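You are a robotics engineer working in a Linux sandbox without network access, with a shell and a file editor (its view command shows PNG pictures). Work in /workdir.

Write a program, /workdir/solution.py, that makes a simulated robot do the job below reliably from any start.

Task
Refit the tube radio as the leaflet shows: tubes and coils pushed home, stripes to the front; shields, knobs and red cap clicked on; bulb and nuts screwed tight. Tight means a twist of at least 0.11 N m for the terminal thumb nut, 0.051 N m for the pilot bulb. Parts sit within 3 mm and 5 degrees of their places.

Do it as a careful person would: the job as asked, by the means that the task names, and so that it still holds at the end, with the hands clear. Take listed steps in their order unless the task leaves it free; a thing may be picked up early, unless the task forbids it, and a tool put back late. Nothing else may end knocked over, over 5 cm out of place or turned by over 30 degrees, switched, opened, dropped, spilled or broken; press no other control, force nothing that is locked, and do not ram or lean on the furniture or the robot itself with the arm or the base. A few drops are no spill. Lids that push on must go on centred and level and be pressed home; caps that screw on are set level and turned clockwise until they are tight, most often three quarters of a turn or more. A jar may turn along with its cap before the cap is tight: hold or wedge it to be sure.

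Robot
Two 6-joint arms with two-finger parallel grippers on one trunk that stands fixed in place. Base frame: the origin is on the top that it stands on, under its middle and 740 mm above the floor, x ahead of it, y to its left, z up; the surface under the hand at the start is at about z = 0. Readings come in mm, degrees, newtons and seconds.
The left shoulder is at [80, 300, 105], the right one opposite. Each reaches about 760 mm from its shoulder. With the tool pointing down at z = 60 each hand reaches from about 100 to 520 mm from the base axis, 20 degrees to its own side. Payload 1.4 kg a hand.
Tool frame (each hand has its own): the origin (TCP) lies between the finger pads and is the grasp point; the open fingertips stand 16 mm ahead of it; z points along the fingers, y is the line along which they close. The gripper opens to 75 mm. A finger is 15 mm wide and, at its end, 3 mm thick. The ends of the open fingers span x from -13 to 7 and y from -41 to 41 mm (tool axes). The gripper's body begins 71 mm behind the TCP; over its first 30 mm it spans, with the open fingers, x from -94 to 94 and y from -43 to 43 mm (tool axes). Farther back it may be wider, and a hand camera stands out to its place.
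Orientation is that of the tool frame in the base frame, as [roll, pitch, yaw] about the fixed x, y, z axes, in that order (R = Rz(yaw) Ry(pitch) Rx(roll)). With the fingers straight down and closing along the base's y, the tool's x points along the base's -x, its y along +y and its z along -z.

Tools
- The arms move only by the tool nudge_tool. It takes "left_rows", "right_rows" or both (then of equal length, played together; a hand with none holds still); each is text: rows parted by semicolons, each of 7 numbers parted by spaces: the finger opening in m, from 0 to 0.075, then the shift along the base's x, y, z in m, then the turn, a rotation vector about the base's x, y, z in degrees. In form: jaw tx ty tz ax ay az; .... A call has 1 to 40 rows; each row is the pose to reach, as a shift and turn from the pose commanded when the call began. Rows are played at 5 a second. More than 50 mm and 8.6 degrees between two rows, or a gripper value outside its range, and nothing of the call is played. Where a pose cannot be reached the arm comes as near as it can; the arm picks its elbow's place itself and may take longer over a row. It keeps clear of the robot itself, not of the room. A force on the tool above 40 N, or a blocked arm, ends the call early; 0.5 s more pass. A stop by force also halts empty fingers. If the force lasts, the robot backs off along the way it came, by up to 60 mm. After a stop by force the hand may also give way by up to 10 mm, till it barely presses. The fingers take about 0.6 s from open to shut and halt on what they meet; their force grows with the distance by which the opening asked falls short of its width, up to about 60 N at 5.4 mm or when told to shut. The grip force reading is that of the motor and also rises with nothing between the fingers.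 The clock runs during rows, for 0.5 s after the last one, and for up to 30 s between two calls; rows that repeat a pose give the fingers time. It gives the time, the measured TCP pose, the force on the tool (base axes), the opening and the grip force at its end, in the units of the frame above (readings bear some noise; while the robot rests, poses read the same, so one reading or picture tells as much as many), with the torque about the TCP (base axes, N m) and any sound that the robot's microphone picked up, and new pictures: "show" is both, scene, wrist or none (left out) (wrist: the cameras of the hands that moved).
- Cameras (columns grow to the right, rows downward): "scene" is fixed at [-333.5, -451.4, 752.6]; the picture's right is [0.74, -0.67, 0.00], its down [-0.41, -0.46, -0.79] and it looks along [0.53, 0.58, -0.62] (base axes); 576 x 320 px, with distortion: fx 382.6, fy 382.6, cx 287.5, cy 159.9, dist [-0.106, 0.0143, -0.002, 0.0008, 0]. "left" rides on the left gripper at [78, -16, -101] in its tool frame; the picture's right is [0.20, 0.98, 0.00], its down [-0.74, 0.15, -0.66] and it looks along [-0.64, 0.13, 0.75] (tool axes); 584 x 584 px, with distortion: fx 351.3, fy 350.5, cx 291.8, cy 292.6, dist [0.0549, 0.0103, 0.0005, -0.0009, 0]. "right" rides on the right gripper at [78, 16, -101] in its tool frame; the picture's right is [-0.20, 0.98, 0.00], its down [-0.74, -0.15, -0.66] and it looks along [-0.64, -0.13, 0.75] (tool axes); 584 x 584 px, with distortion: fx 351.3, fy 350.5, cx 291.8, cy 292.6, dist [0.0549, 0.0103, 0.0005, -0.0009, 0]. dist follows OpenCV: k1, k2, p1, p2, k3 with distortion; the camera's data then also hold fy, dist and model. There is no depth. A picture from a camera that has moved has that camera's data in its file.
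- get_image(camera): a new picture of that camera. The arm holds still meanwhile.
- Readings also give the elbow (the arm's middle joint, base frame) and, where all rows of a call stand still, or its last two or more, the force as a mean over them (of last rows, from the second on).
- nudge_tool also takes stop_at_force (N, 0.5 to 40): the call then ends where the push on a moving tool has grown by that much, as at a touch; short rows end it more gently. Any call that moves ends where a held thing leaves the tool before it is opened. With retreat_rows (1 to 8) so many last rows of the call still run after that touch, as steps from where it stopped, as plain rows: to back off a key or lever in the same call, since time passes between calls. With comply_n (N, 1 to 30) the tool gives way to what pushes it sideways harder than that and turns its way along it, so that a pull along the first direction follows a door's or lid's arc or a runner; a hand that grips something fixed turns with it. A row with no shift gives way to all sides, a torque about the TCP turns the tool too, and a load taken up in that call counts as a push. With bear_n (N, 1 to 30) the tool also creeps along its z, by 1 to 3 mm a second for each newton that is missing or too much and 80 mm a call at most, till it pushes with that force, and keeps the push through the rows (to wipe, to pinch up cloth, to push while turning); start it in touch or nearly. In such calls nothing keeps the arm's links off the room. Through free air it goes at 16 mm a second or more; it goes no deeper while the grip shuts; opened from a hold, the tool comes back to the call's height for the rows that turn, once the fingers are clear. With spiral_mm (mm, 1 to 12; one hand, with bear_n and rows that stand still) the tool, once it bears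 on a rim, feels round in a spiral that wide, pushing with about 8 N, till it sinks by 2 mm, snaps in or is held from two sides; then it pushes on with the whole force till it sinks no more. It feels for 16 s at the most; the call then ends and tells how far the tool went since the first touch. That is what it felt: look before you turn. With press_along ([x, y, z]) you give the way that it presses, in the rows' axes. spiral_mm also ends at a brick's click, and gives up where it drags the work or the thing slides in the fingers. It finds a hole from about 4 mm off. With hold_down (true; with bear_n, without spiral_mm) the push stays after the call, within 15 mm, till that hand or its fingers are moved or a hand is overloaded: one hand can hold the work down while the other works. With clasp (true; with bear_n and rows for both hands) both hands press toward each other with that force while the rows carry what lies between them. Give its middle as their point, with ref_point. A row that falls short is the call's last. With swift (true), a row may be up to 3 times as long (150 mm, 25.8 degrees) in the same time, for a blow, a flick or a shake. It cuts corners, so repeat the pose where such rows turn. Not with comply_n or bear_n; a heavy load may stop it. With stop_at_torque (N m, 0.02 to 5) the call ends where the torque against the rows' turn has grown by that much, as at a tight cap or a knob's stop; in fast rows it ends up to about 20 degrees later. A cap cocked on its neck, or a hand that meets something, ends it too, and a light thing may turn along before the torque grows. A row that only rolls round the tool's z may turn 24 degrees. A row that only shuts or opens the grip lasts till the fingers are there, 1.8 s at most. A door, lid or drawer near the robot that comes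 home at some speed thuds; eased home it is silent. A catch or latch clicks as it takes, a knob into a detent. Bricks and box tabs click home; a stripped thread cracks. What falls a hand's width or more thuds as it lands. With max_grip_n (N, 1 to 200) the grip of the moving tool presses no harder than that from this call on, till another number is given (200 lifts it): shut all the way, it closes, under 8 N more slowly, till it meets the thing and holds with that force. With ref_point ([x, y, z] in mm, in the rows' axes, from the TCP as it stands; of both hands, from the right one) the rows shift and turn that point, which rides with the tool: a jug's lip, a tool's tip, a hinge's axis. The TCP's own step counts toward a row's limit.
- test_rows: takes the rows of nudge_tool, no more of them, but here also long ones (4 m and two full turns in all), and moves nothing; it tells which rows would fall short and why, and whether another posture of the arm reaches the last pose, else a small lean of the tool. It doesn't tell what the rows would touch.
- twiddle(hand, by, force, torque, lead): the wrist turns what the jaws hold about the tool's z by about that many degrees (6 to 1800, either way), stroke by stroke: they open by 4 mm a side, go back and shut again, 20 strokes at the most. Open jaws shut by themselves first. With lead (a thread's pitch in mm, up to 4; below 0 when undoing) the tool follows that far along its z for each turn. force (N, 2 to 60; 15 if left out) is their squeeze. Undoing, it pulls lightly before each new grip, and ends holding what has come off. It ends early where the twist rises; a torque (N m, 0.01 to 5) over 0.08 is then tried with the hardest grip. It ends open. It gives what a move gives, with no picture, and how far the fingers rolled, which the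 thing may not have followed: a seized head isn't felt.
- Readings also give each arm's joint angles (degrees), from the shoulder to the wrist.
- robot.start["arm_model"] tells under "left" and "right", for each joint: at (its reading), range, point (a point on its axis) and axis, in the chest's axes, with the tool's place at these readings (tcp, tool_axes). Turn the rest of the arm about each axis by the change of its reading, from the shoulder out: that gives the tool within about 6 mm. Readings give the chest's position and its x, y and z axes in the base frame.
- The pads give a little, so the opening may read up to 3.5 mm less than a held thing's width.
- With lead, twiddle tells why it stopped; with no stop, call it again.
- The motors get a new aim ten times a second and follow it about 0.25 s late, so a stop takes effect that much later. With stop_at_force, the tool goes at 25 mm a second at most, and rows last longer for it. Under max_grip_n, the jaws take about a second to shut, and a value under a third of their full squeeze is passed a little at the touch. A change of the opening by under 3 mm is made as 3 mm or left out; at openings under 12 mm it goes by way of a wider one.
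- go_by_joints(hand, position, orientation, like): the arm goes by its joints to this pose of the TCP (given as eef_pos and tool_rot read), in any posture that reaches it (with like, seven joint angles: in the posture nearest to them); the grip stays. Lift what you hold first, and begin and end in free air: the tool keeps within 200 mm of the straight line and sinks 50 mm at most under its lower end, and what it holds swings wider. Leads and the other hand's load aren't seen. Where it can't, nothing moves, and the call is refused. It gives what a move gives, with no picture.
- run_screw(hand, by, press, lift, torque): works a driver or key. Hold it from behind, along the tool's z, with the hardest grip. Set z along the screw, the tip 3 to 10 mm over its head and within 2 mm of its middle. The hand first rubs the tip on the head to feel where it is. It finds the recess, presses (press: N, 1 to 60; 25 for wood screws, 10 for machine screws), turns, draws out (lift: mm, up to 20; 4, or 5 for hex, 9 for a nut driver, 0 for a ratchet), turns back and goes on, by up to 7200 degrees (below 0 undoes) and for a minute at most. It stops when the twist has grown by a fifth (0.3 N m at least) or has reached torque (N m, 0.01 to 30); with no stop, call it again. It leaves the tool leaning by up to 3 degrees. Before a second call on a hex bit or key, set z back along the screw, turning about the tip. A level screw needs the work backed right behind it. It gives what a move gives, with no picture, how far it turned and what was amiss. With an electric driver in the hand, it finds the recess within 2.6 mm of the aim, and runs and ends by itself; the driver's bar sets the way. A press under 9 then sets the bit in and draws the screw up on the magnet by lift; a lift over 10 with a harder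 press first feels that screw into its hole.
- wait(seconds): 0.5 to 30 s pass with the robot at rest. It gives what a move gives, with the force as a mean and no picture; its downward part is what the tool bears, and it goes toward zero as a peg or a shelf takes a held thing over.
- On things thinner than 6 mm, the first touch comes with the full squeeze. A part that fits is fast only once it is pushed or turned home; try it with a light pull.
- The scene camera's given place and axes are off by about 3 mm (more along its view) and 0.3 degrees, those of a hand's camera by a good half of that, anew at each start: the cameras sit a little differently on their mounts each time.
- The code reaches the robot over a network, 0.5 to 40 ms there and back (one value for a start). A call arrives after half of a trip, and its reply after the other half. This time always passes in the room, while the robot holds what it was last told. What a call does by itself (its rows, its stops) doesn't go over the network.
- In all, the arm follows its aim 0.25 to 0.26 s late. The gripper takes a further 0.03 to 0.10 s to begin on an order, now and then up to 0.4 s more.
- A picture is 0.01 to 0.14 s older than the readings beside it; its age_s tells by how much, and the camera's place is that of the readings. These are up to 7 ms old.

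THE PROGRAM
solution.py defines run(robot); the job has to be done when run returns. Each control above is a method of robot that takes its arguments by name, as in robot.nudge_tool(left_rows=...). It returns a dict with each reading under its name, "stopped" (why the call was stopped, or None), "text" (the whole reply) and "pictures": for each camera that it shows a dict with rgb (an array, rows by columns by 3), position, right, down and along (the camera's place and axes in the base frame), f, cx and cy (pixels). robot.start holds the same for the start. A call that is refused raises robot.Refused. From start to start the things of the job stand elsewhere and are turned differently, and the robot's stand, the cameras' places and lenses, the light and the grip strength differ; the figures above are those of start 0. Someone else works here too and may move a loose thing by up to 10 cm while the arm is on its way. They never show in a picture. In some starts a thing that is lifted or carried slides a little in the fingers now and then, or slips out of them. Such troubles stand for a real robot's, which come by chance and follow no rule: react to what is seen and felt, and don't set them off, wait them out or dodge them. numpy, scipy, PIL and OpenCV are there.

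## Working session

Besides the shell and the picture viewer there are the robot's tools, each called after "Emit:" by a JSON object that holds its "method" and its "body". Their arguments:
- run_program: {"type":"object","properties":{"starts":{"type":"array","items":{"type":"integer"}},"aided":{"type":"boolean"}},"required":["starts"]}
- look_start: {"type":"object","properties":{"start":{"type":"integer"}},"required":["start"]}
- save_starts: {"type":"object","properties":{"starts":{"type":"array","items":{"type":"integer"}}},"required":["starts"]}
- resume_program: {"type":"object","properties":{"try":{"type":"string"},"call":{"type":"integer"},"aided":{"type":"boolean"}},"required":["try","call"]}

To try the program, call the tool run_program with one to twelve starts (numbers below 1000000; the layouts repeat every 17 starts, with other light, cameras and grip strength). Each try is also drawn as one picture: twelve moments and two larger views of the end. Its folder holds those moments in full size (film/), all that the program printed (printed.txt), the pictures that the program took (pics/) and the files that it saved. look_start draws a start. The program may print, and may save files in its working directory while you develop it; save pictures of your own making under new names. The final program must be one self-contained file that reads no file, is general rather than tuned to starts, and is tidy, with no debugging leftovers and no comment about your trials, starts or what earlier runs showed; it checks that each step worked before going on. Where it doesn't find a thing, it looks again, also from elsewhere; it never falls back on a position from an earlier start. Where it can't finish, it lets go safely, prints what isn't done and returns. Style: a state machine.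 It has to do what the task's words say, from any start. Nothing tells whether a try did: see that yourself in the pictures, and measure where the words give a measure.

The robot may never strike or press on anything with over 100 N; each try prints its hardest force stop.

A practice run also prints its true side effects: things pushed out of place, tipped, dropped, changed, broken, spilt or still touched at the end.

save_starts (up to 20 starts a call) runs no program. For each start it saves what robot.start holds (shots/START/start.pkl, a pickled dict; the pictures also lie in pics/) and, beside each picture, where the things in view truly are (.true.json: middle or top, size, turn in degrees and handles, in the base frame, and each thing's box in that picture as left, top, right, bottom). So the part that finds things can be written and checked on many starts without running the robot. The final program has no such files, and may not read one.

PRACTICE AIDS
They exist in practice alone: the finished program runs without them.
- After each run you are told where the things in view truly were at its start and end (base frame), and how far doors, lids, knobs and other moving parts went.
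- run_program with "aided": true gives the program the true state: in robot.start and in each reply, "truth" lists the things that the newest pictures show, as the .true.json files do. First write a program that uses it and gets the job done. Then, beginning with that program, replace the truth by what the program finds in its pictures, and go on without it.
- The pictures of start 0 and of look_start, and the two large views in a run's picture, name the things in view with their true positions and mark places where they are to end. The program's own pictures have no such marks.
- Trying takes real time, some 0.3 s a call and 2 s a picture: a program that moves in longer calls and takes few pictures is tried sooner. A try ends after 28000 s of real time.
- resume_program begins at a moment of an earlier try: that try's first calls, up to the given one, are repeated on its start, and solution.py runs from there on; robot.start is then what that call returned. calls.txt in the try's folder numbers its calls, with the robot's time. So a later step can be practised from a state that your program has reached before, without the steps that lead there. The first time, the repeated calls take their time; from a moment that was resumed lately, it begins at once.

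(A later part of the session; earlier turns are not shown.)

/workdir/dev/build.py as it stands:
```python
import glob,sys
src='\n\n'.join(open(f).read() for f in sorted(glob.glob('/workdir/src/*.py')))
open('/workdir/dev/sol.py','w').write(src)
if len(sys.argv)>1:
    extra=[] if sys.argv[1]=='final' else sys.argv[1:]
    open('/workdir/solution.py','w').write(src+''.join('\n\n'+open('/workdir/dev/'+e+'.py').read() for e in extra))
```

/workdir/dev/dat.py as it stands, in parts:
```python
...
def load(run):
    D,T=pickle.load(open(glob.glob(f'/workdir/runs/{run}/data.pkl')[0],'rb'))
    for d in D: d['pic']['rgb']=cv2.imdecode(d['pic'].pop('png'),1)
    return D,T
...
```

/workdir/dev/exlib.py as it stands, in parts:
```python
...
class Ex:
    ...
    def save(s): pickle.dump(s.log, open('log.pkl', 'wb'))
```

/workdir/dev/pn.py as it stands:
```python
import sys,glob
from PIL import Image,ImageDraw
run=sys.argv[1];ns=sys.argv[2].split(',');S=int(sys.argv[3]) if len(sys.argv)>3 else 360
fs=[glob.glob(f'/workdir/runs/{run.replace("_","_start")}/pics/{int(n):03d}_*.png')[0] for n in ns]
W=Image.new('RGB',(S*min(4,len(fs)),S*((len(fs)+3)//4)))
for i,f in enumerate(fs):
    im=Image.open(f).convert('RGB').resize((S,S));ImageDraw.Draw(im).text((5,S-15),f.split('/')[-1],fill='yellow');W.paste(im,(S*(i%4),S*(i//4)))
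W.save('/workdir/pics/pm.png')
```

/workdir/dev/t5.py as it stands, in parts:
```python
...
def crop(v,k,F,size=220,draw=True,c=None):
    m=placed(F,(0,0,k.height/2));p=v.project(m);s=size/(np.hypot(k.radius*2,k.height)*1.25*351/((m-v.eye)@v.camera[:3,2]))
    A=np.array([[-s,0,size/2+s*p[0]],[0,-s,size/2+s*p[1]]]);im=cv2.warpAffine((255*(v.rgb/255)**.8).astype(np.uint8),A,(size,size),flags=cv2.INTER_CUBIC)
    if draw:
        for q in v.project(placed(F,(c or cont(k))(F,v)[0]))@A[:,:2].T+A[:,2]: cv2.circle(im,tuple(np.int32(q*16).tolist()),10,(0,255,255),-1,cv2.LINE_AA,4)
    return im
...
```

View /workdir/runs/053_start225/film.png

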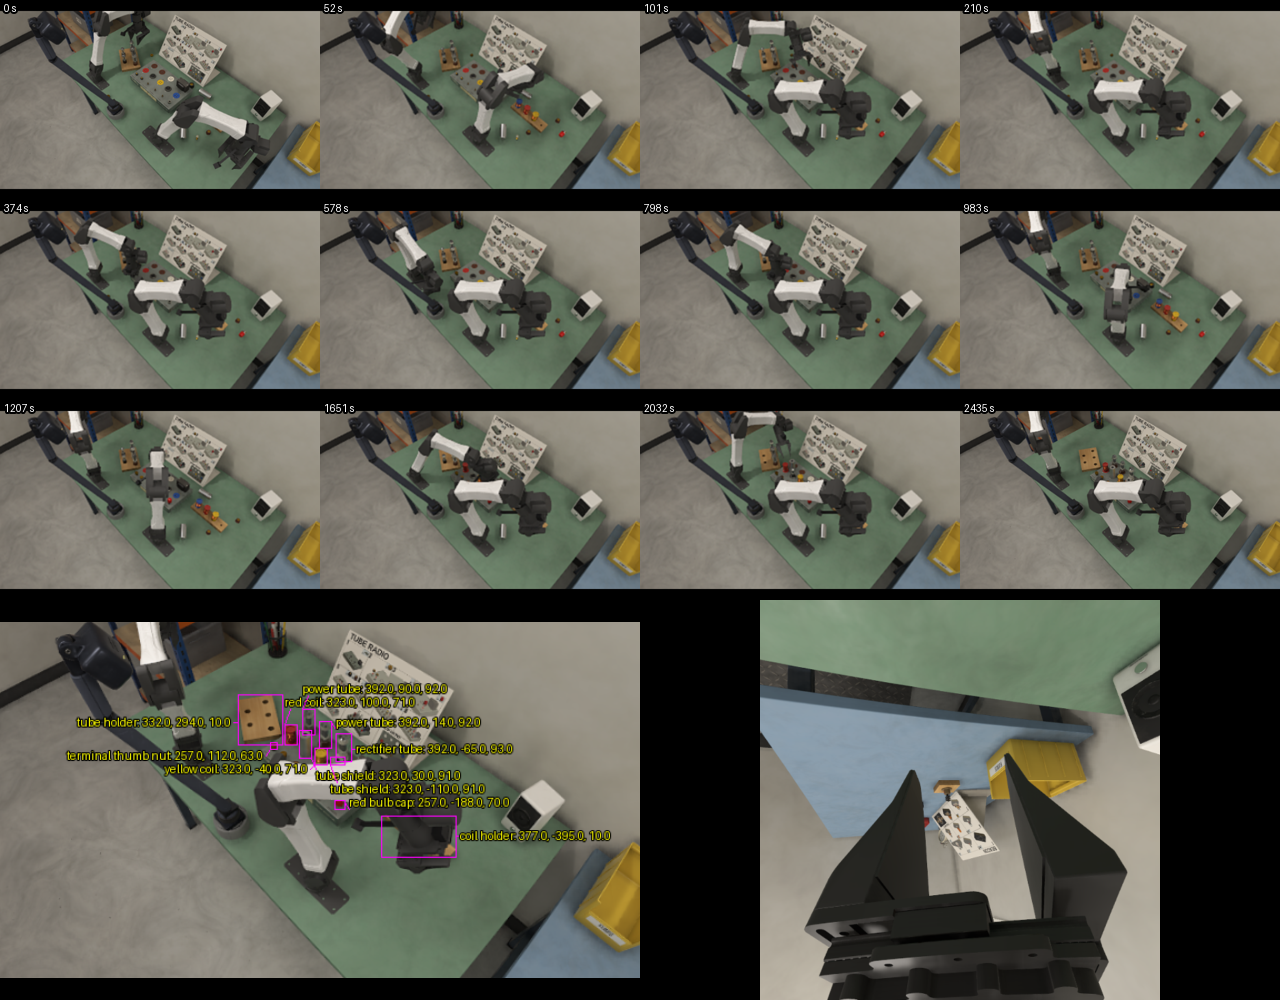

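```bash
cd /workdir/runs/053_start225; ls pics | grep png | sort -n | tail -85 | sed 's/.png//' | while read f; do n=${f%_*}; echo -n "$f@$(awk -v n=$n '$1==n{print int($2)}' calls.txt) "; done
```

```text
1813_right@1592 1818_right@1596 1822_right@1599 1867_right@1632 1875_left@1638 1880_left@1642 1887_left@1651 1895_left@1655 1903_left@1662 1908_left@1667 1912_left@1667 1957_left@1700 1962_left@1704 1967_left@1708 1974_left@1713 1985_left@1722 1993_left@1731 1998_left@1735 2002_left@1742 2040_left@1771 2048_right@1777 2053_right@1781 2058_right@1784 2066_right@1790 2080_right@1800 2088_right@1804 2093_right@1808 2103_right@1821 2139_right@1853 2177_right@1885 2216_right@1912 2254_right@1946 2269_right@1965 2310_right@2004 2348_right@2041 2401_right@2083 2410_left@2093 2418_right@2100 2423_right@2103 2428_right@2106 2435_right@2110 2446_right@2121 2454_right@2126 2459_right@2130 2475_right@2140 2480_right@2145 2487_right@2149 2495_right@2153 2503_right@2163 2508_right@2166 2518_right@2173 2558_right@2201 2563_right@2208 2568_right@2210 2578_left@2219 2589_left@2228 2597_left@2234 2602_left@2237 2612_left@2246 2642_left@2266 2647_left@2272 2652_left@2278 2659_left@2283 2667_left@2291 2675_left@2296 2680_left@2299 2684_left@2302 2729_left@2333 2734_left@2337 2739_left@2340 2746_left@2351 2754_left@2356 2762_left@2364 2767_left@2368 2771_left@2373 2807_left@2395 2838_left@2417 2844_left@2421 2849_left@2427 2856_left@2431 2873_left@ 2881_left@ 2886_left@ 2890_left@ 2928_left@ 
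```

```bash
cd /workdir/dev; python pn.py 053_225 2080,2088,2093,2103,2139,2216,2254,2348,2401,2410,2418,2423,2428,2435,2446,2454 330; sed -n '2330,2420p' ../runs/053_start225/calls.txt | awk '{printf "%s:%s:%s ", $1,$2,substr($4,1,1)}'
```

```text
2330:2020.9:t 2331:2021.0:t 2332:2023.7:n 2333:2023.7:t 2334:2024.4:n 2335:2024.5:t 2336:2024.5:t 2337:2028.3:n 2338:2028.3:t 2339:2028.3:t 2340:2031.6:n 2341:2031.7:t 2342:2032.4:n 2343:2035.7:t 2344:2035.7:t 2345:2039.0:n 2346:2039.0:t 2347:2039.1:t 2348:2041.4:n 2349:2041.4:t 2350:2042.1:n 2351:2042.2:t 2352:2042.3:t 2353:2045.2:n 2354:2045.2:t 2355:2045.9:n 2356:2046.1:t 2357:2046.1:t 2358:2051.0:n 2359:2051.0:t 2360:2051.8:n 2361:2057.8:t 2362:2057.9:t 2363:2057.9:t 2364:2057.9:t 2365:2059.7:n 2366:2059.7:t 2367:2060.4:n 2368:2060.4:t 2369:2060.5:t 2370:2062.4:n 2371:2062.4:t 2372:2062.4:t 2373:2064.5:n 2374:2064.5:t 2375:2064.6:t 2376:2066.5:n 2377:2066.5:t 2378:2067.2:n 2379:2067.3:t 2380:2068.4:n 2381:2068.4:t 2382:2069.7:n 2383:2069.8:t 2384:2071.1:n 2385:2071.1:t 2386:2071.8:n 2387:2072.2:t 2388:2072.2:t 2389:2077.2:n 2390:2077.2:t 2391:2077.9:n 2392:2078.3:t 2393:2078.3:t 2394:2080.4:n 2395:2080.4:t 2396:2081.8:n 2397:2081.8:t 2398:2082.7:n 2399:2082.7:t 2400:2083.8:n 2401:2083.8:t 2402:2085.4:n 2403:2085.5:t 2404:2085.5:t 2405:2089.0:n 2406:2089.0:t 2407:2089.7:n 2408:2089.9:t 2409:2089.9:t 2410:2093.4:n 2411:2093.4:t 2412:2094.1:n 2413:2095.9:t 2414:2095.9:t 2415:2095.9:t 2416:2096.0:t 2417:2100.7:n 2418:2100.7:t 2419:2101.4:n 2420:2101.5:t 
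```

View /workdir/pics/pm.png

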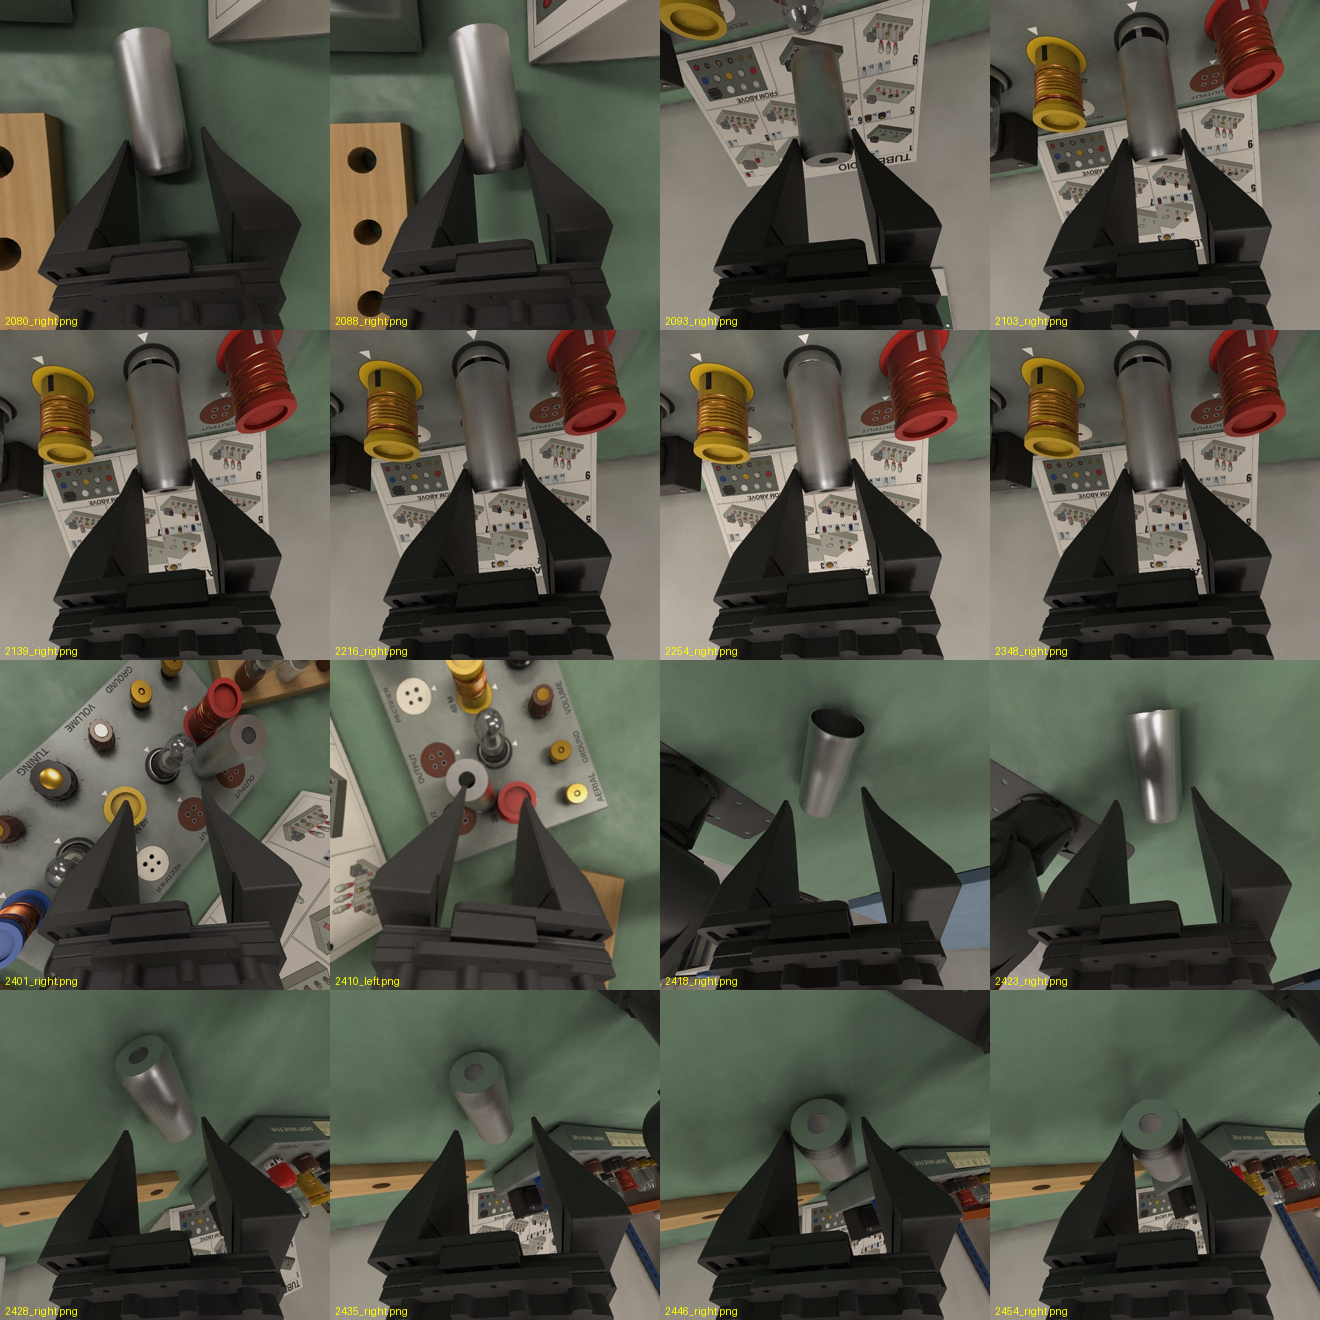

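```bash
cd /workdir/dev; cat > hid.py <<'EOF'
"""usage: hid.py RUN start:cx,cy:names ...  -> pics/pm.png ; latest hand picture that shows each place"""
import sys,glob,json,numpy as np
from PIL import Image,ImageDraw
P=dict(nut1=(-68,152,63),nut2=(-68,102,63),cap=(-68,-148,70),knobL=(-68,-24,63),knob1=(-68,42,63),knob2=(-68,-88,63),blue=(-2,-140,71),yellow=(-2,0,71),red=(-2,140,71),sh1=(-2,70,91),sh2=(-2,-70,91),rect=(66,-25,93),pow1=(66,55,92),pow2=(66,130,92))
tiles=[]
for a in sys.argv[2:]:
    s,c,names=a.split(':'); c=np.array([*map(float,c.split(',')),0])
    fs=sorted([f for f in glob.glob(f'/workdir/runs/{sys.argv[1]}_start{s}/pics/*.json') if 'scene' not in f],key=lambda f:-int(f.split('/')[-1].split('_')[0]))
    for n in names.split(','):
        for f in fs:
            d=json.load(open(f)); v=c+P[n]-np.array(d['position']); z=v@d['along']
            if z<60 or np.linalg.norm(v)>380: continue
            x,y=d['cx']+d['f']*(v@d['right'])/z,d['cy']+d['f']*(v@d['down'])/z
            if 50<x<534 and 50<y<215:
                r=max(60,d['f']*55/z); im=Image.open(f[:-4]+'png').convert('RGB').crop((x-r,y-r,x+r,y+r)).resize((200,200))
                ImageDraw.Draw(im).text((3,187),f"{s} {n} {f.split('/')[-1][:-5]}",fill='yellow'); tiles.append(im); break
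W=Image.new('RGB',(200*min(6,len(tiles)),200*((len(tiles)+5)//6)))
for i,t in enumerate(tiles): W.paste(t,(200*(i%6),200*(i//6)))
W.save('/workdir/pics/pm.png')
EOF
python hid.py 053 221:325,260:cap,knob2 222:275,110:cap,blue 223:325,160:cap 224:325,-40:nut1 225:325,-40:nut2,knob1,knobL,knob2,blue 228:325,-40:nut1 231:325,110:cap,blue
```

```text
(no output)
```

View /workdir/pics/pm.png

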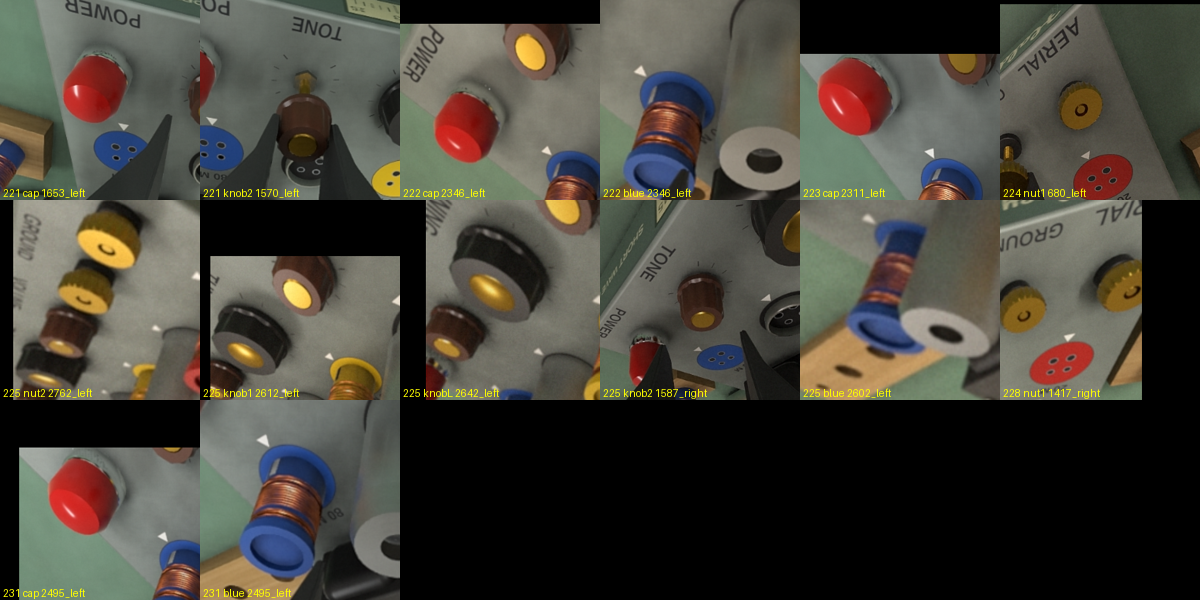

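```bash
cd /workdir/dev; python build.py hook kk hook3
```

```text
(no output)
```

Emit:
{"method": "run_program", "body": {"starts": [225,233,234,235,236,237,238,239,240,241,242,243], "aided": true}}

```text
start 225: the program ran to its end; ended at 2128 s after 2501 calls; force stops 1, the hardest at 40 N; side effects: none; picture: runs/054_start225/film.png
truly, at the start (base frame, mm): terminal thumb nut middle [476.0, 214.0, 7.0], turned -30.0 degrees; pilot bulb middle [227.0, -436.0, 8.0], turned -150.0 degrees; red bulb cap middle [421.0, -600.0, 14.0], turned -2.0 degrees; small knob middle [296.0, -460.0, 10.0], turned 44.0 degrees; large knob middle [476.0, -171.0, 10.0], turned 106.0 degrees; yellow coil middle [377.0, -430.0, 41.0], turned -90.0 degrees; slim tube middle [319.0, 341.0, 50.0], turned -120.0 degrees; slim tube middle [284.0, 281.0, 50.0], turned -120.0 degrees; tube shield middle [481.0, -282.0, 20.0], turned 96.0 degrees; tube shield middle [189.0, -363.0, 20.0], turned 41.0 degrees; power tube middle [397.0, 336.0, 62.0], turned -120.0 degrees; power tube middle [326.0, 215.0, 62.0], turned -120.0 degrees; rectifier tube middle [362.0, 276.0, 63.0], turned -120.0 degrees; tube holder middle [332.0, 294.0, 10.0], turned -120.0 degrees; coil holder middle [377.0, -395.0, 10.0], turned -90.0 degrees; pen middle [616.0, 545.0, 75.0], turned 29.0 degrees
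truly, at the end (base frame, mm): terminal thumb nut middle [257.0, 112.0, 63.0], turned 150.0 degrees; red bulb cap middle [257.0, -188.0, 70.0], turned -150.0 degrees; red coil middle [323.0, 100.0, 71.0], turned -89.0 degrees; yellow coil middle [323.0, -40.0, 71.0], turned -90.0 degrees; tube shield middle [323.0, 30.0, 91.0], turned 173.0 degrees; tube shield middle [323.0, -110.0, 91.0], turned 90.0 degrees; power tube middle [392.0, 90.0, 92.0], turned -90.0 degrees; power tube middle [392.0, 15.0, 92.0], turned -90.0 degrees; rectifier tube middle [392.0, -65.0, 93.0], turned -90.0 degrees; coil holder middle [377.0, -395.0, 10.0], turned -90.0 degrees; tube holder middle [332.0, 294.0, 10.0], turned -120.0 degrees
FASTEN: stopped in row 5 (left hand): the force on the tool passed its limit at 40 N (the readings are from after the stop); the commanded pose is now the measured one.
The radio is refitted.

start 233: the program ran to its end; ended at 2457 s after 2808 calls; force stops 0; side effects: none; picture: runs/054_start233/film.png
truly, at the start (base frame, mm): terminal thumb nut middle [488.0, 247.0, 7.0], turned -123.0 degrees; terminal thumb nut middle [558.0, 480.0, 7.0], turned 75.0 degrees; pilot bulb middle [365.0, -319.0, 8.0], turned -27.0 degrees; large knob middle [168.0, -105.0, 10.0], turned 84.0 degrees; small knob middle [324.0, -171.0, 10.0], turned 23.0 degrees; red coil middle [411.0, -132.0, 41.0], turned -88.0 degrees; yellow coil middle [412.0, -192.0, 41.0], turned -88.0 degrees; blue coil middle [409.0, -72.0, 41.0], turned -88.0 degrees; slim tube middle [189.0, 587.0, 50.0], turned -61.0 degrees; slim tube middle [223.0, 526.0, 50.0], turned -61.0 degrees; tube shield middle [504.0, -165.0, 20.0], turned 2.0 degrees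; tube shield middle [532.0, -56.0, 20.0], turned -43.0 degrees; power tube middle [232.0, 652.0, 62.0], turned -61.0 degrees; power tube middle [301.0, 530.0, 62.0], turned -61.0 degrees; rectifier tube middle [267.0, 591.0, 63.0], turned -61.0 degrees; radio chassis middle [325.0, 210.0, 53.0], turned -90.0 degrees
truly, at the end (base frame, mm): terminal thumb nut middle [257.0, 362.0, 63.0], turned 169.0 degrees; terminal thumb nut middle [257.0, 312.0, 63.0], turned -147.0 degrees; red bulb cap middle [257.0, 62.0, 70.0], turned 170.0 degrees; small knob middle [257.0, 122.0, 63.0], turned -109.0 degrees; large knob middle [257.0, 186.0, 63.0], turned 83.0 degrees; small knob middle [257.0, 252.0, 63.0], turned 162.0 degrees; red coil middle [323.0, 350.0, 71.0], turned -91.0 degrees; yellow coil middle [323.0, 210.0, 71.0], turned -89.0 degrees; blue coil middle [323.0, 70.0, 71.0], turned -89.0 degrees; tube shield middle [323.0, 140.0, 91.0], turned -100.0 degrees; tube shield middle [323.0, 280.0, 91.0], turned -130.0 degrees; power tube middle [392.0, 340.0, 92.0], turned -90.0 degrees; power tube middle [392.0, 265.0, 92.0], turned -90.0 degrees; rectifier tube middle [391.0, 185.0, 93.0], turned -90.0 degrees; tube holder middle [236.0, 574.0, 10.0], turned -61.0 degrees; coil holder middle [411.0, -157.0, 10.0], turned -88.0 degrees
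Looking from elsewhere, as there is no free way for the arm.
The radio is refitted.

start 234: the program ran to its end; ended at 2288 s after 2751 calls; force stops 0; side effects: none; picture: runs/054_start234/film.png
truly, at the start (base frame, mm): terminal thumb nut middle [137.0, 182.0, 7.0], turned 81.0 degrees; terminal thumb nut middle [435.0, 192.0, 7.0], turned 45.0 degrees; red bulb cap middle [317.0, -318.0, 14.0], turned -21.0 degrees; small knob middle [474.0, -537.0, 10.0], turned -86.0 degrees; large knob middle [510.0, -406.0, 10.0], turned -66.0 degrees; small knob middle [503.0, -338.0, 10.0], turned -10.0 degrees; red coil middle [414.0, -350.0, 41.0], turned -90.0 degrees; yellow coil middle [415.0, -410.0, 41.0], turned -90.0 degrees; blue coil middle [415.0, -290.0, 41.0], turned -90.0 degrees; slim tube middle [238.0, 303.0, 50.0], turned -94.0 degrees; tube shield middle [116.0, -123.0, 20.0], turned 104.0 degrees; tube shield middle [223.0, -294.0, 20.0], turned -30.0 degrees; power tube middle [311.0, 332.0, 62.0], turned -94.0 degrees; rectifier tube middle [305.0, 262.0, 63.0], turned -94.0 degrees; coil holder middle [415.0, -375.0, 10.0], turned -90.0 degrees; tube holder middle [270.0, 265.0, 10.0], turned -94.0 degrees
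truly, at the end (base frame, mm): red bulb cap middle [257.0, -188.0, 70.0], turned 148.0 degrees; small knob middle [257.0, -128.0, 63.0], turned 84.0 degrees; large knob middle [257.0, -64.0, 63.0], turned 44.0 degrees; yellow coil middle [323.0, -40.0, 71.0], turned -91.0 degrees; blue coil middle [323.0, -180.0, 71.0], turned -91.0 degrees; slim tube middle [323.0, 30.0, 80.0], turned -90.0 degrees; tube shield middle [323.0, 30.0, 91.0], turned -173.0 degrees; tube shield middle [323.0, -110.0, 91.0], turned -162.0 degrees; power tube middle [391.0, 90.0, 92.0], turned -90.0 degrees; power tube middle [391.0, 15.0, 92.0], turned -90.0 degrees; rectifier tube middle [391.0, -65.0, 93.0], turned -90.0 degrees; coil holder middle [415.0, -375.0, 10.0], turned -90.0 degrees; tube holder middle [270.0, 265.0, 10.0], turned -94.0 degrees
PICK: the thumb nut does not show under the hand.
The thumb nut is not where it was.
The radio is refitted.

start 235: the program ran to its end; ended at 2294 s after 2771 calls; force stops 1, the hardest at 40 N; side effects: none; picture: runs/054_start235/film.png
truly, at the start (base frame, mm): terminal thumb nut middle [102.0, 166.0, 7.0], turned 92.0 degrees; terminal thumb nut middle [249.0, 615.0, 7.0], turned 79.0 degrees; pilot bulb middle [124.0, -202.0, 8.0], turned -69.0 degrees; red bulb cap middle [232.0, -142.0, 14.0], turned 83.0 degrees; small knob middle [173.0, -165.0, 10.0], turned 8.0 degrees; large knob middle [471.0, -276.0, 10.0], turned 127.0 degrees; small knob middle [277.0, -201.0, 10.0], turned -76.0 degrees; red coil middle [365.0, -200.0, 41.0], turned -90.0 degrees; yellow coil middle [365.0, -260.0, 41.0], turned -90.0 degrees; blue coil middle [358.0, -88.0, 17.0], turned 85.0 degrees; slim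 tube middle [259.0, 455.0, 50.0], turned -81.0 degrees; slim tube middle [270.0, 386.0, 50.0], turned -81.0 degrees; tube shield middle [255.0, -309.0, 20.0], turned -168.0 degrees; tube shield middle [383.0, -390.0, 20.0], turned -95.0 degrees; power tube middle [323.0, 501.0, 62.0], turned -81.0 degrees; power tube middle [345.0, 363.0, 62.0], turned -81.0 degrees
truly, at the end (base frame, mm): terminal thumb nut middle [207.0, 262.0, 63.0], turned 142.0 degrees; terminal thumb nut middle [207.0, 212.0, 63.0], turned 47.0 degrees; red bulb cap middle [207.0, -38.0, 70.0], turned -61.0 degrees; small knob middle [207.0, 22.0, 63.0], turned 8.0 degrees; large knob middle [207.0, 86.0, 63.0], turned 136.0 degrees; small knob middle [207.0, 152.0, 63.0], turned 15.0 degrees; red coil middle [273.0, 250.0, 71.0], turned -90.0 degrees; yellow coil middle [273.0, 110.0, 71.0], turned -90.0 degrees; blue coil middle [273.0, -30.0, 71.0], turned -91.0 degrees; slim tube middle [273.0, 180.0, 80.0], turned -90.0 degrees; tube shield middle [273.0, 40.0, 91.0], turned -171.0 degrees; tube shield middle [273.0, 180.0, 91.0], turned -19.0 degrees; power tube middle [341.0, 240.0, 92.0], turned -90.0 degrees; power tube middle [341.0, 165.0, 92.0], turned -90.0 degrees; rectifier tube middle [342.0, 85.0, 93.0], turned -90.0 degrees; tube holder middle [299.0, 426.0, 10.0], turned -81.0 degrees
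FASTEN: stopped in row 4 (left hand): the force on the tool passed its limit at 40 N (the readings are from after the stop); the commanded pose is now the measured one.
The radio is refitted.

start 236: the program ran to its end; ended at 2500 s after 2826 calls; force stops 1, the hardest at 40 N; side effects: none; picture: runs/054_start236/film.png
truly, at the start (base frame, mm): terminal thumb nut middle [529.0, 705.0, 7.0], turned -143.0 degrees; terminal thumb nut middle [244.0, 552.0, 7.0], turned 165.0 degrees; pilot bulb middle [196.0, 47.0, 8.0], turned -169.0 degrees; red bulb cap middle [623.0, -126.0, 14.0], turned -18.0 degrees; small knob middle [276.0, -55.0, 10.0], turned -170.0 degrees; large knob middle [268.0, -130.0, 10.0], turned -152.0 degrees; small knob middle [129.0, 45.0, 10.0], turned -42.0 degrees; yellow coil middle [409.0, -297.0, 17.0], turned 83.0 degrees; blue coil middle [415.0, -40.0, 41.0], turned -90.0 degrees; slim tube middle [379.0, 567.0, 50.0], turned -87.0 degrees; slim tube middle [383.0, 497.0, 50.0], turned -87.0 degrees; tube shield middle [115.0, -71.0, 20.0], turned 129.0 degrees; tube shield middle [271.0, -244.0, 20.0], turned 67.0 degrees; power tube middle [448.0, 605.0, 62.0], turned -87.0 degrees; power tube middle [454.0, 465.0, 62.0], turned -87.0 degrees; rectifier tube middle [451.0, 535.0, 63.0], turned -87.0 degrees
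truly, at the end (base frame, mm): terminal thumb nut middle [257.0, 312.0, 63.0], turned -155.0 degrees; terminal thumb nut middle [257.0, 362.0, 63.0], turned -128.0 degrees; red bulb cap middle [257.0, 62.0, 70.0], turned -51.0 degrees; small knob middle [257.0, 252.0, 63.0], turned -170.0 degrees; large knob middle [257.0, 186.0, 63.0], turned -13.0 degrees; small knob middle [257.0, 122.0, 63.0], turned 58.0 degrees; red coil middle [323.0, 350.0, 71.0], turned -90.0 degrees; yellow coil middle [323.0, 210.0, 71.0], turned -89.0 degrees; tube shield middle [323.0, 280.0, 91.0], turned -30.0 degrees; tube shield middle [323.0, 140.0, 91.0], turned -160.0 degrees; power tube middle [392.0, 341.0, 92.0], turned -90.0 degrees; power tube middle [392.0, 266.0, 92.0], turned -90.0 degrees; tube holder middle [416.0, 534.0, 10.0], turned -87.0 degrees; radio chassis middle [325.0, 210.0, 53.0], turned -90.0 degrees; coil holder middle [415.0, -125.0, 10.0], turned -90.0 degrees; speaker middle [630.0, -350.0, 80.0], turned -102.0 degrees
Looking from elsewhere, as there is no free way for the arm.
Looking from elsewhere, as there is no free way for the arm.
INSERT: the stripe of the yellow coil does not show.
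FASTEN: stopped in row 4 (left hand): the force on the tool passed its limit at 40 N (the readings are from after the stop); the commanded pose is now the measured one.
The radio is refitted.

start 237: the program ran to its end; ended at 2184 s after 2603 calls; force stops 0; side effects: none; picture: runs/054_start237/film.png
truly, at the start (base frame, mm): terminal thumb nut middle [491.0, 299.0, 7.0], turned -99.0 degrees; pilot bulb middle [514.0, -173.0, 8.0], turned 23.0 degrees; red bulb cap middle [481.0, 213.0, 14.0], turned 18.0 degrees; small knob middle [175.0, 74.0, 10.0], turned 83.0 degrees; large knob middle [189.0, -211.0, 10.0], turned 136.0 degrees; small knob middle [562.0, 31.0, 10.0], turned -45.0 degrees; red coil middle [381.0, -62.0, 41.0], turned -82.0 degrees; yellow coil middle [389.0, -121.0, 41.0], turned -82.0 degrees; blue coil middle [373.0, -2.0, 41.0], turned -82.0 degrees; slim tube middle [282.0, 640.0, 50.0], turned -83.0 degrees; tube shield middle [69.0, 120.0, 20.0], turned 158.0 degrees; tube shield middle [229.0, 15.0, 20.0], turned 172.0 degrees; power tube middle [348.0, 683.0, 62.0], turned -83.0 degrees; power tube middle [364.0, 544.0, 62.0], turned -83.0 degrees; radio chassis middle [325.0, 260.0, 53.0], turned -90.0 degrees; leaflet middle [619.0, 280.0, 133.0], turned -90.0 degrees
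truly, at the end (base frame, mm): terminal thumb nut middle [257.0, 412.0, 63.0], turned 150.0 degrees; terminal thumb nut middle [257.0, 362.0, 63.0], turned 103.0 degrees; red bulb cap middle [257.0, 112.0, 70.0], turned 165.0 degrees; small knob middle [257.0, 302.0, 63.0], turned -137.0 degrees; large knob middle [257.0, 236.0, 63.0], turned 147.0 degrees; small knob middle [257.0, 172.0, 63.0], turned -56.0 degrees; red coil middle [323.0, 400.0, 71.0], turned -91.0 degrees; yellow coil middle [323.0, 260.0, 71.0], turned -91.0 degrees; blue coil middle [323.0, 120.0, 71.0], turned -90.0 degrees; tube shield middle [323.0, 190.0, 91.0], turned -14.0 degrees; tube shield middle [323.0, 330.0, 91.0], turned 161.0 degrees; power tube middle [392.0, 315.0, 92.0], turned -90.0 degrees; power tube middle [392.0, 390.0, 92.0], turned -90.0 degrees; rectifier tube middle [392.0, 235.0, 93.0], turned -90.0 degrees; tube holder middle [321.0, 609.0, 10.0], turned -83.0 degrees; radio chassis middle [325.0, 260.0, 53.0], turned -90.0 degrees
PICK: the fingers do not get round the thumb nut.
Shoving the thumb nut into the open.
The radio is refitted.

start 238: the program ran to its end; ended at 2057 s after 2437 calls; force stops 0; side effects: none; picture: runs/054_start238/film.png
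truly, at the start (base frame, mm): terminal thumb nut middle [93.0, 448.0, 7.0], turned -171.0 degrees; terminal thumb nut middle [416.0, 471.0, 7.0], turned -54.0 degrees; pilot bulb middle [412.0, -244.0, 8.0], turned -96.0 degrees; red bulb cap middle [462.0, -179.0, 14.0], turned -116.0 degrees; small knob middle [72.0, -97.0, 10.0], turned -164.0 degrees; large knob middle [98.0, 82.0, 10.0], turned 169.0 degrees; small knob middle [261.0, -80.0, 10.0], turned 44.0 degrees; red coil middle [360.0, -46.0, 41.0], turned -102.0 degrees; yellow coil middle [347.0, -105.0, 41.0], turned -102.0 degrees; blue coil middle [373.0, 12.0, 41.0], turned -102.0 degrees; slim tube middle [357.0, 591.0, 50.0], turned -65.0 degrees; tube shield middle [472.0, -14.0, 20.0], turned 95.0 degrees; tube shield middle [159.0, -67.0, 20.0], turned -108.0 degrees; power tube middle [435.0, 589.0, 62.0], turned -65.0 degrees; rectifier tube middle [405.0, 653.0, 63.0], turned -65.0 degrees; radio chassis middle [325.0, 260.0, 53.0], turned -90.0 degrees
truly, at the end (base frame, mm): terminal thumb nut middle [257.0, 412.0, 63.0], turned 121.0 degrees; terminal thumb nut middle [257.0, 362.0, 63.0], turned -153.0 degrees; red bulb cap middle [257.0, 112.0, 70.0], turned -107.0 degrees; small knob middle [257.0, 172.0, 63.0], turned -164.0 degrees; large knob middle [257.0, 236.0, 63.0], turned -131.0 degrees; small knob middle [257.0, 302.0, 63.0], turned -176.0 degrees; red coil middle [323.0, 400.0, 71.0], turned -91.0 degrees; yellow coil middle [323.0, 260.0, 71.0], turned -91.0 degrees; blue coil middle [323.0, 120.0, 71.0], turned -90.0 degrees; tube shield middle [323.0, 190.0, 91.0], turned -80.0 degrees; tube shield middle [323.0, 330.0, 91.0], turned -170.0 degrees; power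 tube middle [392.0, 390.0, 92.0], turned -90.0 degrees; power tube middle [391.0, 315.0, 92.0], turned -90.0 degrees; rectifier tube middle [392.0, 235.0, 93.0], turned -90.0 degrees; tube holder middle [374.0, 638.0, 10.0], turned -65.0 degrees; radio chassis middle [325.0, 260.0, 53.0], turned -90.0 degrees
The radio is refitted.

start 239: the program ran to its end; ended at 2300 s after 2639 calls; force stops 0; side effects: none; picture: runs/054_start239/film.png
truly, at the start (base frame, mm): terminal thumb nut middle [542.0, 453.0, 7.0], turned 67.0 degrees; terminal thumb nut middle [83.0, 487.0, 7.0], turned -76.0 degrees; pilot bulb middle [235.0, -122.0, 8.0], turned 73.0 degrees; red bulb cap middle [344.0, -388.0, 14.0], turned 7.0 degrees; small knob middle [131.0, -220.0, 10.0], turned 20.0 degrees; small knob middle [282.0, -182.0, 10.0], turned 164.0 degrees; red coil middle [359.0, -177.0, 41.0], turned -91.0 degrees; yellow coil middle [480.0, -286.0, 17.0], turned -89.0 degrees; blue coil middle [360.0, -117.0, 41.0], turned -91.0 degrees; slim tube middle [279.0, 474.0, 50.0], turned -97.0 degrees; slim tube middle [270.0, 405.0, 50.0], turned -97.0 degrees; tube shield middle [99.0, -10.0, 20.0], turned 110.0 degrees; tube shield middle [104.0, 129.0, 20.0], turned -37.0 degrees; power tube middle [352.0, 501.0, 62.0], turned -97.0 degrees; power tube middle [336.0, 362.0, 62.0], turned -97.0 degrees; rectifier tube middle [344.0, 431.0, 63.0], turned -97.0 degrees
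truly, at the end (base frame, mm): terminal thumb nut middle [207.0, 262.0, 63.0], turned -66.0 degrees; terminal thumb nut middle [207.0, 212.0, 63.0], turned -96.0 degrees; red bulb cap middle [207.0, -38.0, 70.0], turned -120.0 degrees; small knob middle [207.0, 22.0, 63.0], turned 171.0 degrees; large knob middle [207.0, 86.0, 63.0], turned -114.0 degrees; small knob middle [207.0, 152.0, 63.0], turned 94.0 degrees; red coil middle [273.0, 250.0, 71.0], turned -90.0 degrees; yellow coil middle [273.0, 110.0, 71.0], turned -90.0 degrees; blue coil middle [273.0, -30.0, 71.0], turned -91.0 degrees; slim tube middle [273.0, 180.0, 80.0], turned -90.0 degrees; tube shield middle [273.0, 180.0, 91.0], turned -139.0 degrees; tube shield middle [273.0, 40.0, 91.0], turned 141.0 degrees; power tube middle [341.0, 240.0, 92.0], turned -90.0 degrees; power tube middle [342.0, 165.0, 92.0], turned -90.0 degrees; rectifier tube middle [341.0, 85.0, 93.0], turned -90.0 degrees; tube holder middle [309.0, 436.0, 10.0], turned -97.0 degrees
The radio is refitted.

start 240: the program ran to its end; ended at 2239 s after 2614 calls; force stops 0; side effects: none; picture: runs/054_start240/film.png
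truly, at the start (base frame, mm): terminal thumb nut middle [477.0, 236.0, 7.0], turned 56.0 degrees; terminal thumb nut middle [389.0, 397.0, 7.0], turned 157.0 degrees; pilot bulb middle [238.0, -128.0, 8.0], turned 66.0 degrees; small knob middle [486.0, -13.0, 10.0], turned -76.0 degrees; large knob middle [165.0, 292.0, 10.0], turned 95.0 degrees; small knob middle [450.0, -372.0, 10.0], turned -17.0 degrees; red coil middle [415.0, -150.0, 41.0], turned -90.0 degrees; yellow coil middle [492.0, -253.0, 17.0], turned -90.0 degrees; blue coil middle [415.0, -90.0, 41.0], turned -90.0 degrees; slim tube middle [228.0, 517.0, 50.0], turned -79.0 degrees; tube shield middle [303.0, -204.0, 20.0], turned -55.0 degrees; tube shield middle [331.0, -97.0, 20.0], turned 133.0 degrees; power tube middle [290.0, 565.0, 62.0], turned -79.0 degrees; power tube middle [317.0, 428.0, 62.0], turned -79.0 degrees; rectifier tube middle [304.0, 496.0, 63.0], turned -79.0 degrees; coil holder middle [415.0, -175.0, 10.0], turned -90.0 degrees
truly, at the end (base frame, mm): terminal thumb nut middle [257.0, 312.0, 63.0], turned 147.0 degrees; terminal thumb nut middle [257.0, 262.0, 63.0], turned 136.0 degrees; red bulb cap middle [257.0, 12.0, 70.0], turned -112.0 degrees; small knob middle [257.0, 72.0, 63.0], turned -126.0 degrees; large knob middle [257.0, 136.0, 63.0], turned 65.0 degrees; small knob middle [257.0, 202.0, 63.0], turned 34.0 degrees; red coil middle [323.0, 300.0, 71.0], turned -91.0 degrees; yellow coil middle [323.0, 160.0, 71.0], turned -89.0 degrees; blue coil middle [323.0, 20.0, 71.0], turned -90.0 degrees; tube shield middle [323.0, 230.0, 91.0], turned -100.0 degrees; tube shield middle [323.0, 90.0, 91.0], turned -169.0 degrees; power tube middle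 [391.0, 290.0, 92.0], turned -90.0 degrees; power tube middle [391.0, 215.0, 92.0], turned -90.0 degrees; rectifier tube middle [392.0, 135.0, 93.0], turned -90.0 degrees; tube holder middle [269.0, 490.0, 10.0], turned -79.0 degrees; coil holder middle [415.0, -175.0, 10.0], turned -90.0 degrees
Looking from elsewhere, as there is no free way for the arm.
PICK: the fingers do not get round the large knob.
The radio is refitted.

start 241: the program ran to its end; ended at 2405 s after 2762 calls; force stops 0; side effects: none; picture: runs/054_start241/film.png
truly, at the start (base frame, mm): terminal thumb nut middle [386.0, 469.0, 7.0], turned -74.0 degrees; terminal thumb nut middle [223.0, 423.0, 7.0], turned -162.0 degrees; red bulb cap middle [125.0, -34.0, 14.0], turned 8.0 degrees; large knob middle [268.0, -431.0, 10.0], turned -162.0 degrees; small knob middle [272.0, -275.0, 10.0], turned 0.0 degrees; red coil middle [380.0, -327.0, 41.0], turned -93.0 degrees; yellow coil middle [376.0, -387.0, 41.0], turned -93.0 degrees; blue coil middle [383.0, -267.0, 41.0], turned -93.0 degrees; slim tube middle [390.0, 306.0, 50.0], turned -88.0 degrees; slim tube middle [393.0, 236.0, 50.0], turned -88.0 degrees; tube shield middle [529.0, -436.0, 20.0], turned -133.0 degrees; tube shield middle [162.0, -195.0, 20.0], turned 95.0 degrees; power tube middle [459.0, 344.0, 62.0], turned -88.0 degrees; power tube middle [465.0, 204.0, 62.0], turned -88.0 degrees; rectifier tube middle [462.0, 274.0, 63.0], turned -88.0 degrees; tube holder middle [427.0, 273.0, 10.0], turned -88.0 degrees
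truly, at the end (base frame, mm): red bulb cap middle [257.0, -188.0, 70.0], turned 129.0 degrees; small knob middle [257.0, -128.0, 63.0], turned 48.0 degrees; large knob middle [257.0, -64.0, 63.0], turned -162.0 degrees; red coil middle [323.0, 100.0, 71.0], turned -89.0 degrees; yellow coil middle [323.0, -40.0, 71.0], turned -90.0 degrees; blue coil middle [323.0, -180.0, 71.0], turned -91.0 degrees; tube shield middle [323.0, 30.0, 91.0], turned -167.0 degrees; tube shield middle [323.0, -110.0, 91.0], turned 163.0 degrees; power tube middle [391.0, 90.0, 92.0], turned -90.0 degrees; power tube middle [391.0, 15.0, 92.0], turned -90.0 degrees; rectifier tube middle [391.0, -65.0, 93.0], turned -90.0 degrees; coil holder middle [378.0, -352.0, 10.0], turned -93.0 degrees; tube holder middle [427.0, 273.0, 10.0], turned -87.0 degrees
The radio is refitted.

start 242: the program ran to its end; ended at 2264 s after 2668 calls; force stops 0; side effects: none; picture: runs/054_start242/film.png
truly, at the start (base frame, mm): terminal thumb nut middle [31.0, 127.0, 7.0], turned 20.0 degrees; terminal thumb nut middle [476.0, 214.0, 7.0], turned -30.0 degrees; pilot bulb middle [227.0, -436.0, 8.0], turned -150.0 degrees; red bulb cap middle [421.0, -600.0, 14.0], turned -2.0 degrees; small knob middle [296.0, -460.0, 10.0], turned 44.0 degrees; large knob middle [476.0, -171.0, 10.0], turned 106.0 degrees; small knob middle [479.0, -533.0, 10.0], turned -151.0 degrees; red coil middle [378.0, -370.0, 41.0], turned -90.0 degrees; yellow coil middle [377.0, -430.0, 41.0], turned -90.0 degrees; blue coil middle [378.0, -310.0, 41.0], turned -90.0 degrees; slim tube middle [319.0, 341.0, 50.0], turned -120.0 degrees; slim tube middle [284.0, 281.0, 50.0], turned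 -120.0 degrees; tube shield middle [481.0, -282.0, 20.0], turned 96.0 degrees; tube shield middle [189.0, -363.0, 20.0], turned 41.0 degrees; power tube middle [397.0, 336.0, 62.0], turned -120.0 degrees; power tube middle [326.0, 215.0, 62.0], turned -120.0 degrees
truly, at the end (base frame, mm): terminal thumb nut middle [257.0, 62.0, 63.0], turned 102.0 degrees; terminal thumb nut middle [257.0, 112.0, 63.0], turned 150.0 degrees; red bulb cap middle [257.0, -188.0, 70.0], turned -147.0 degrees; small knob middle [257.0, 2.0, 63.0], turned 24.0 degrees; large knob middle [257.0, -64.0, 63.0], turned 15.0 degrees; small knob middle [257.0, -128.0, 63.0], turned 173.0 degrees; red coil middle [323.0, 100.0, 71.0], turned -90.0 degrees; yellow coil middle [323.0, -40.0, 71.0], turned -90.0 degrees; blue coil middle [323.0, -180.0, 71.0], turned -91.0 degrees; tube shield middle [323.0, 30.0, 91.0], turned -180.0 degrees; tube shield middle [323.0, -110.0, 91.0], turned 103.0 degrees; power tube middle [392.0, 90.0, 92.0], turned -90.0 degrees; power tube middle [392.0, 15.0, 92.0], turned -90.0 degrees; rectifier tube middle [392.0, -65.0, 94.0], turned -90.0 degrees; coil holder middle [377.0, -395.0, 10.0], turned -90.0 degrees; tube holder middle [332.0, 294.0, 10.0], turned -120.0 degrees
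The thumb nut is not where it was.
The radio is refitted.

start 243: the program ran to its end; ended at 2046 s after 2450 calls; force stops 0; side effects: none; picture: runs/054_start243/film.png
truly, at the start (base frame, mm): terminal thumb nut middle [469.0, 424.0, 7.0], turned -109.0 degrees; terminal thumb nut middle [460.0, 318.0, 7.0], turned 124.0 degrees; red bulb cap middle [155.0, -35.0, 14.0], turned -33.0 degrees; small knob middle [420.0, -255.0, 10.0], turned -84.0 degrees; large knob middle [114.0, -108.0, 10.0], turned 9.0 degrees; small knob middle [254.0, -236.0, 10.0], turned -92.0 degrees; red coil middle [436.0, -40.0, 41.0], turned -75.0 degrees; blue coil middle [421.0, 18.0, 41.0], turned -75.0 degrees; slim tube middle [299.0, 601.0, 50.0], turned -58.0 degrees; slim tube middle [336.0, 541.0, 50.0], turned -58.0 degrees; tube shield middle [485.0, 185.0, 20.0], turned -85.0 degrees; tube shield middle [284.0, -130.0, 20.0], turned 83.0 degrees; power tube middle [341.0, 667.0, 62.0], turned -58.0 degrees; power tube middle [414.0, 548.0, 62.0], turned -58.0 degrees; rectifier tube middle [377.0, 608.0, 63.0], turned -58.0 degrees; radio chassis middle [325.0, 260.0, 53.0], turned -90.0 degrees
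truly, at the end (base frame, mm): terminal thumb nut middle [257.0, 412.0, 63.0], turned -19.0 degrees; terminal thumb nut middle [257.0, 362.0, 63.0], turned 179.0 degrees; red bulb cap middle [257.0, 112.0, 70.0], turned 167.0 degrees; small knob middle [257.0, 302.0, 63.0], turned -94.0 degrees; large knob middle [257.0, 236.0, 63.0], turned 169.0 degrees; small knob middle [257.0, 172.0, 63.0], turned -122.0 degrees; red coil middle [323.0, 400.0, 71.0], turned -91.0 degrees; yellow coil middle [323.0, 260.0, 71.0], turned -91.0 degrees; blue coil middle [323.0, 120.0, 71.0], turned -90.0 degrees; tube shield middle [323.0, 330.0, 91.0], turned -170.0 degrees; tube shield middle [323.0, 190.0, 91.0], turned 42.0 degrees; power tube middle [392.0, 390.0, 92.0], turned -90.0 degrees; power tube middle [392.0, 315.0, 92.0], turned -90.0 degrees; rectifier tube middle [392.0, 235.0, 93.0], turned -90.0 degrees; tube holder middle [348.0, 589.0, 10.0], turned -58.0 degrees; radio chassis middle [325.0, 260.0, 53.0], turned -90.0 degrees
Looking from elsewhere, as there is no free way for the arm.
The radio is refitted.
```

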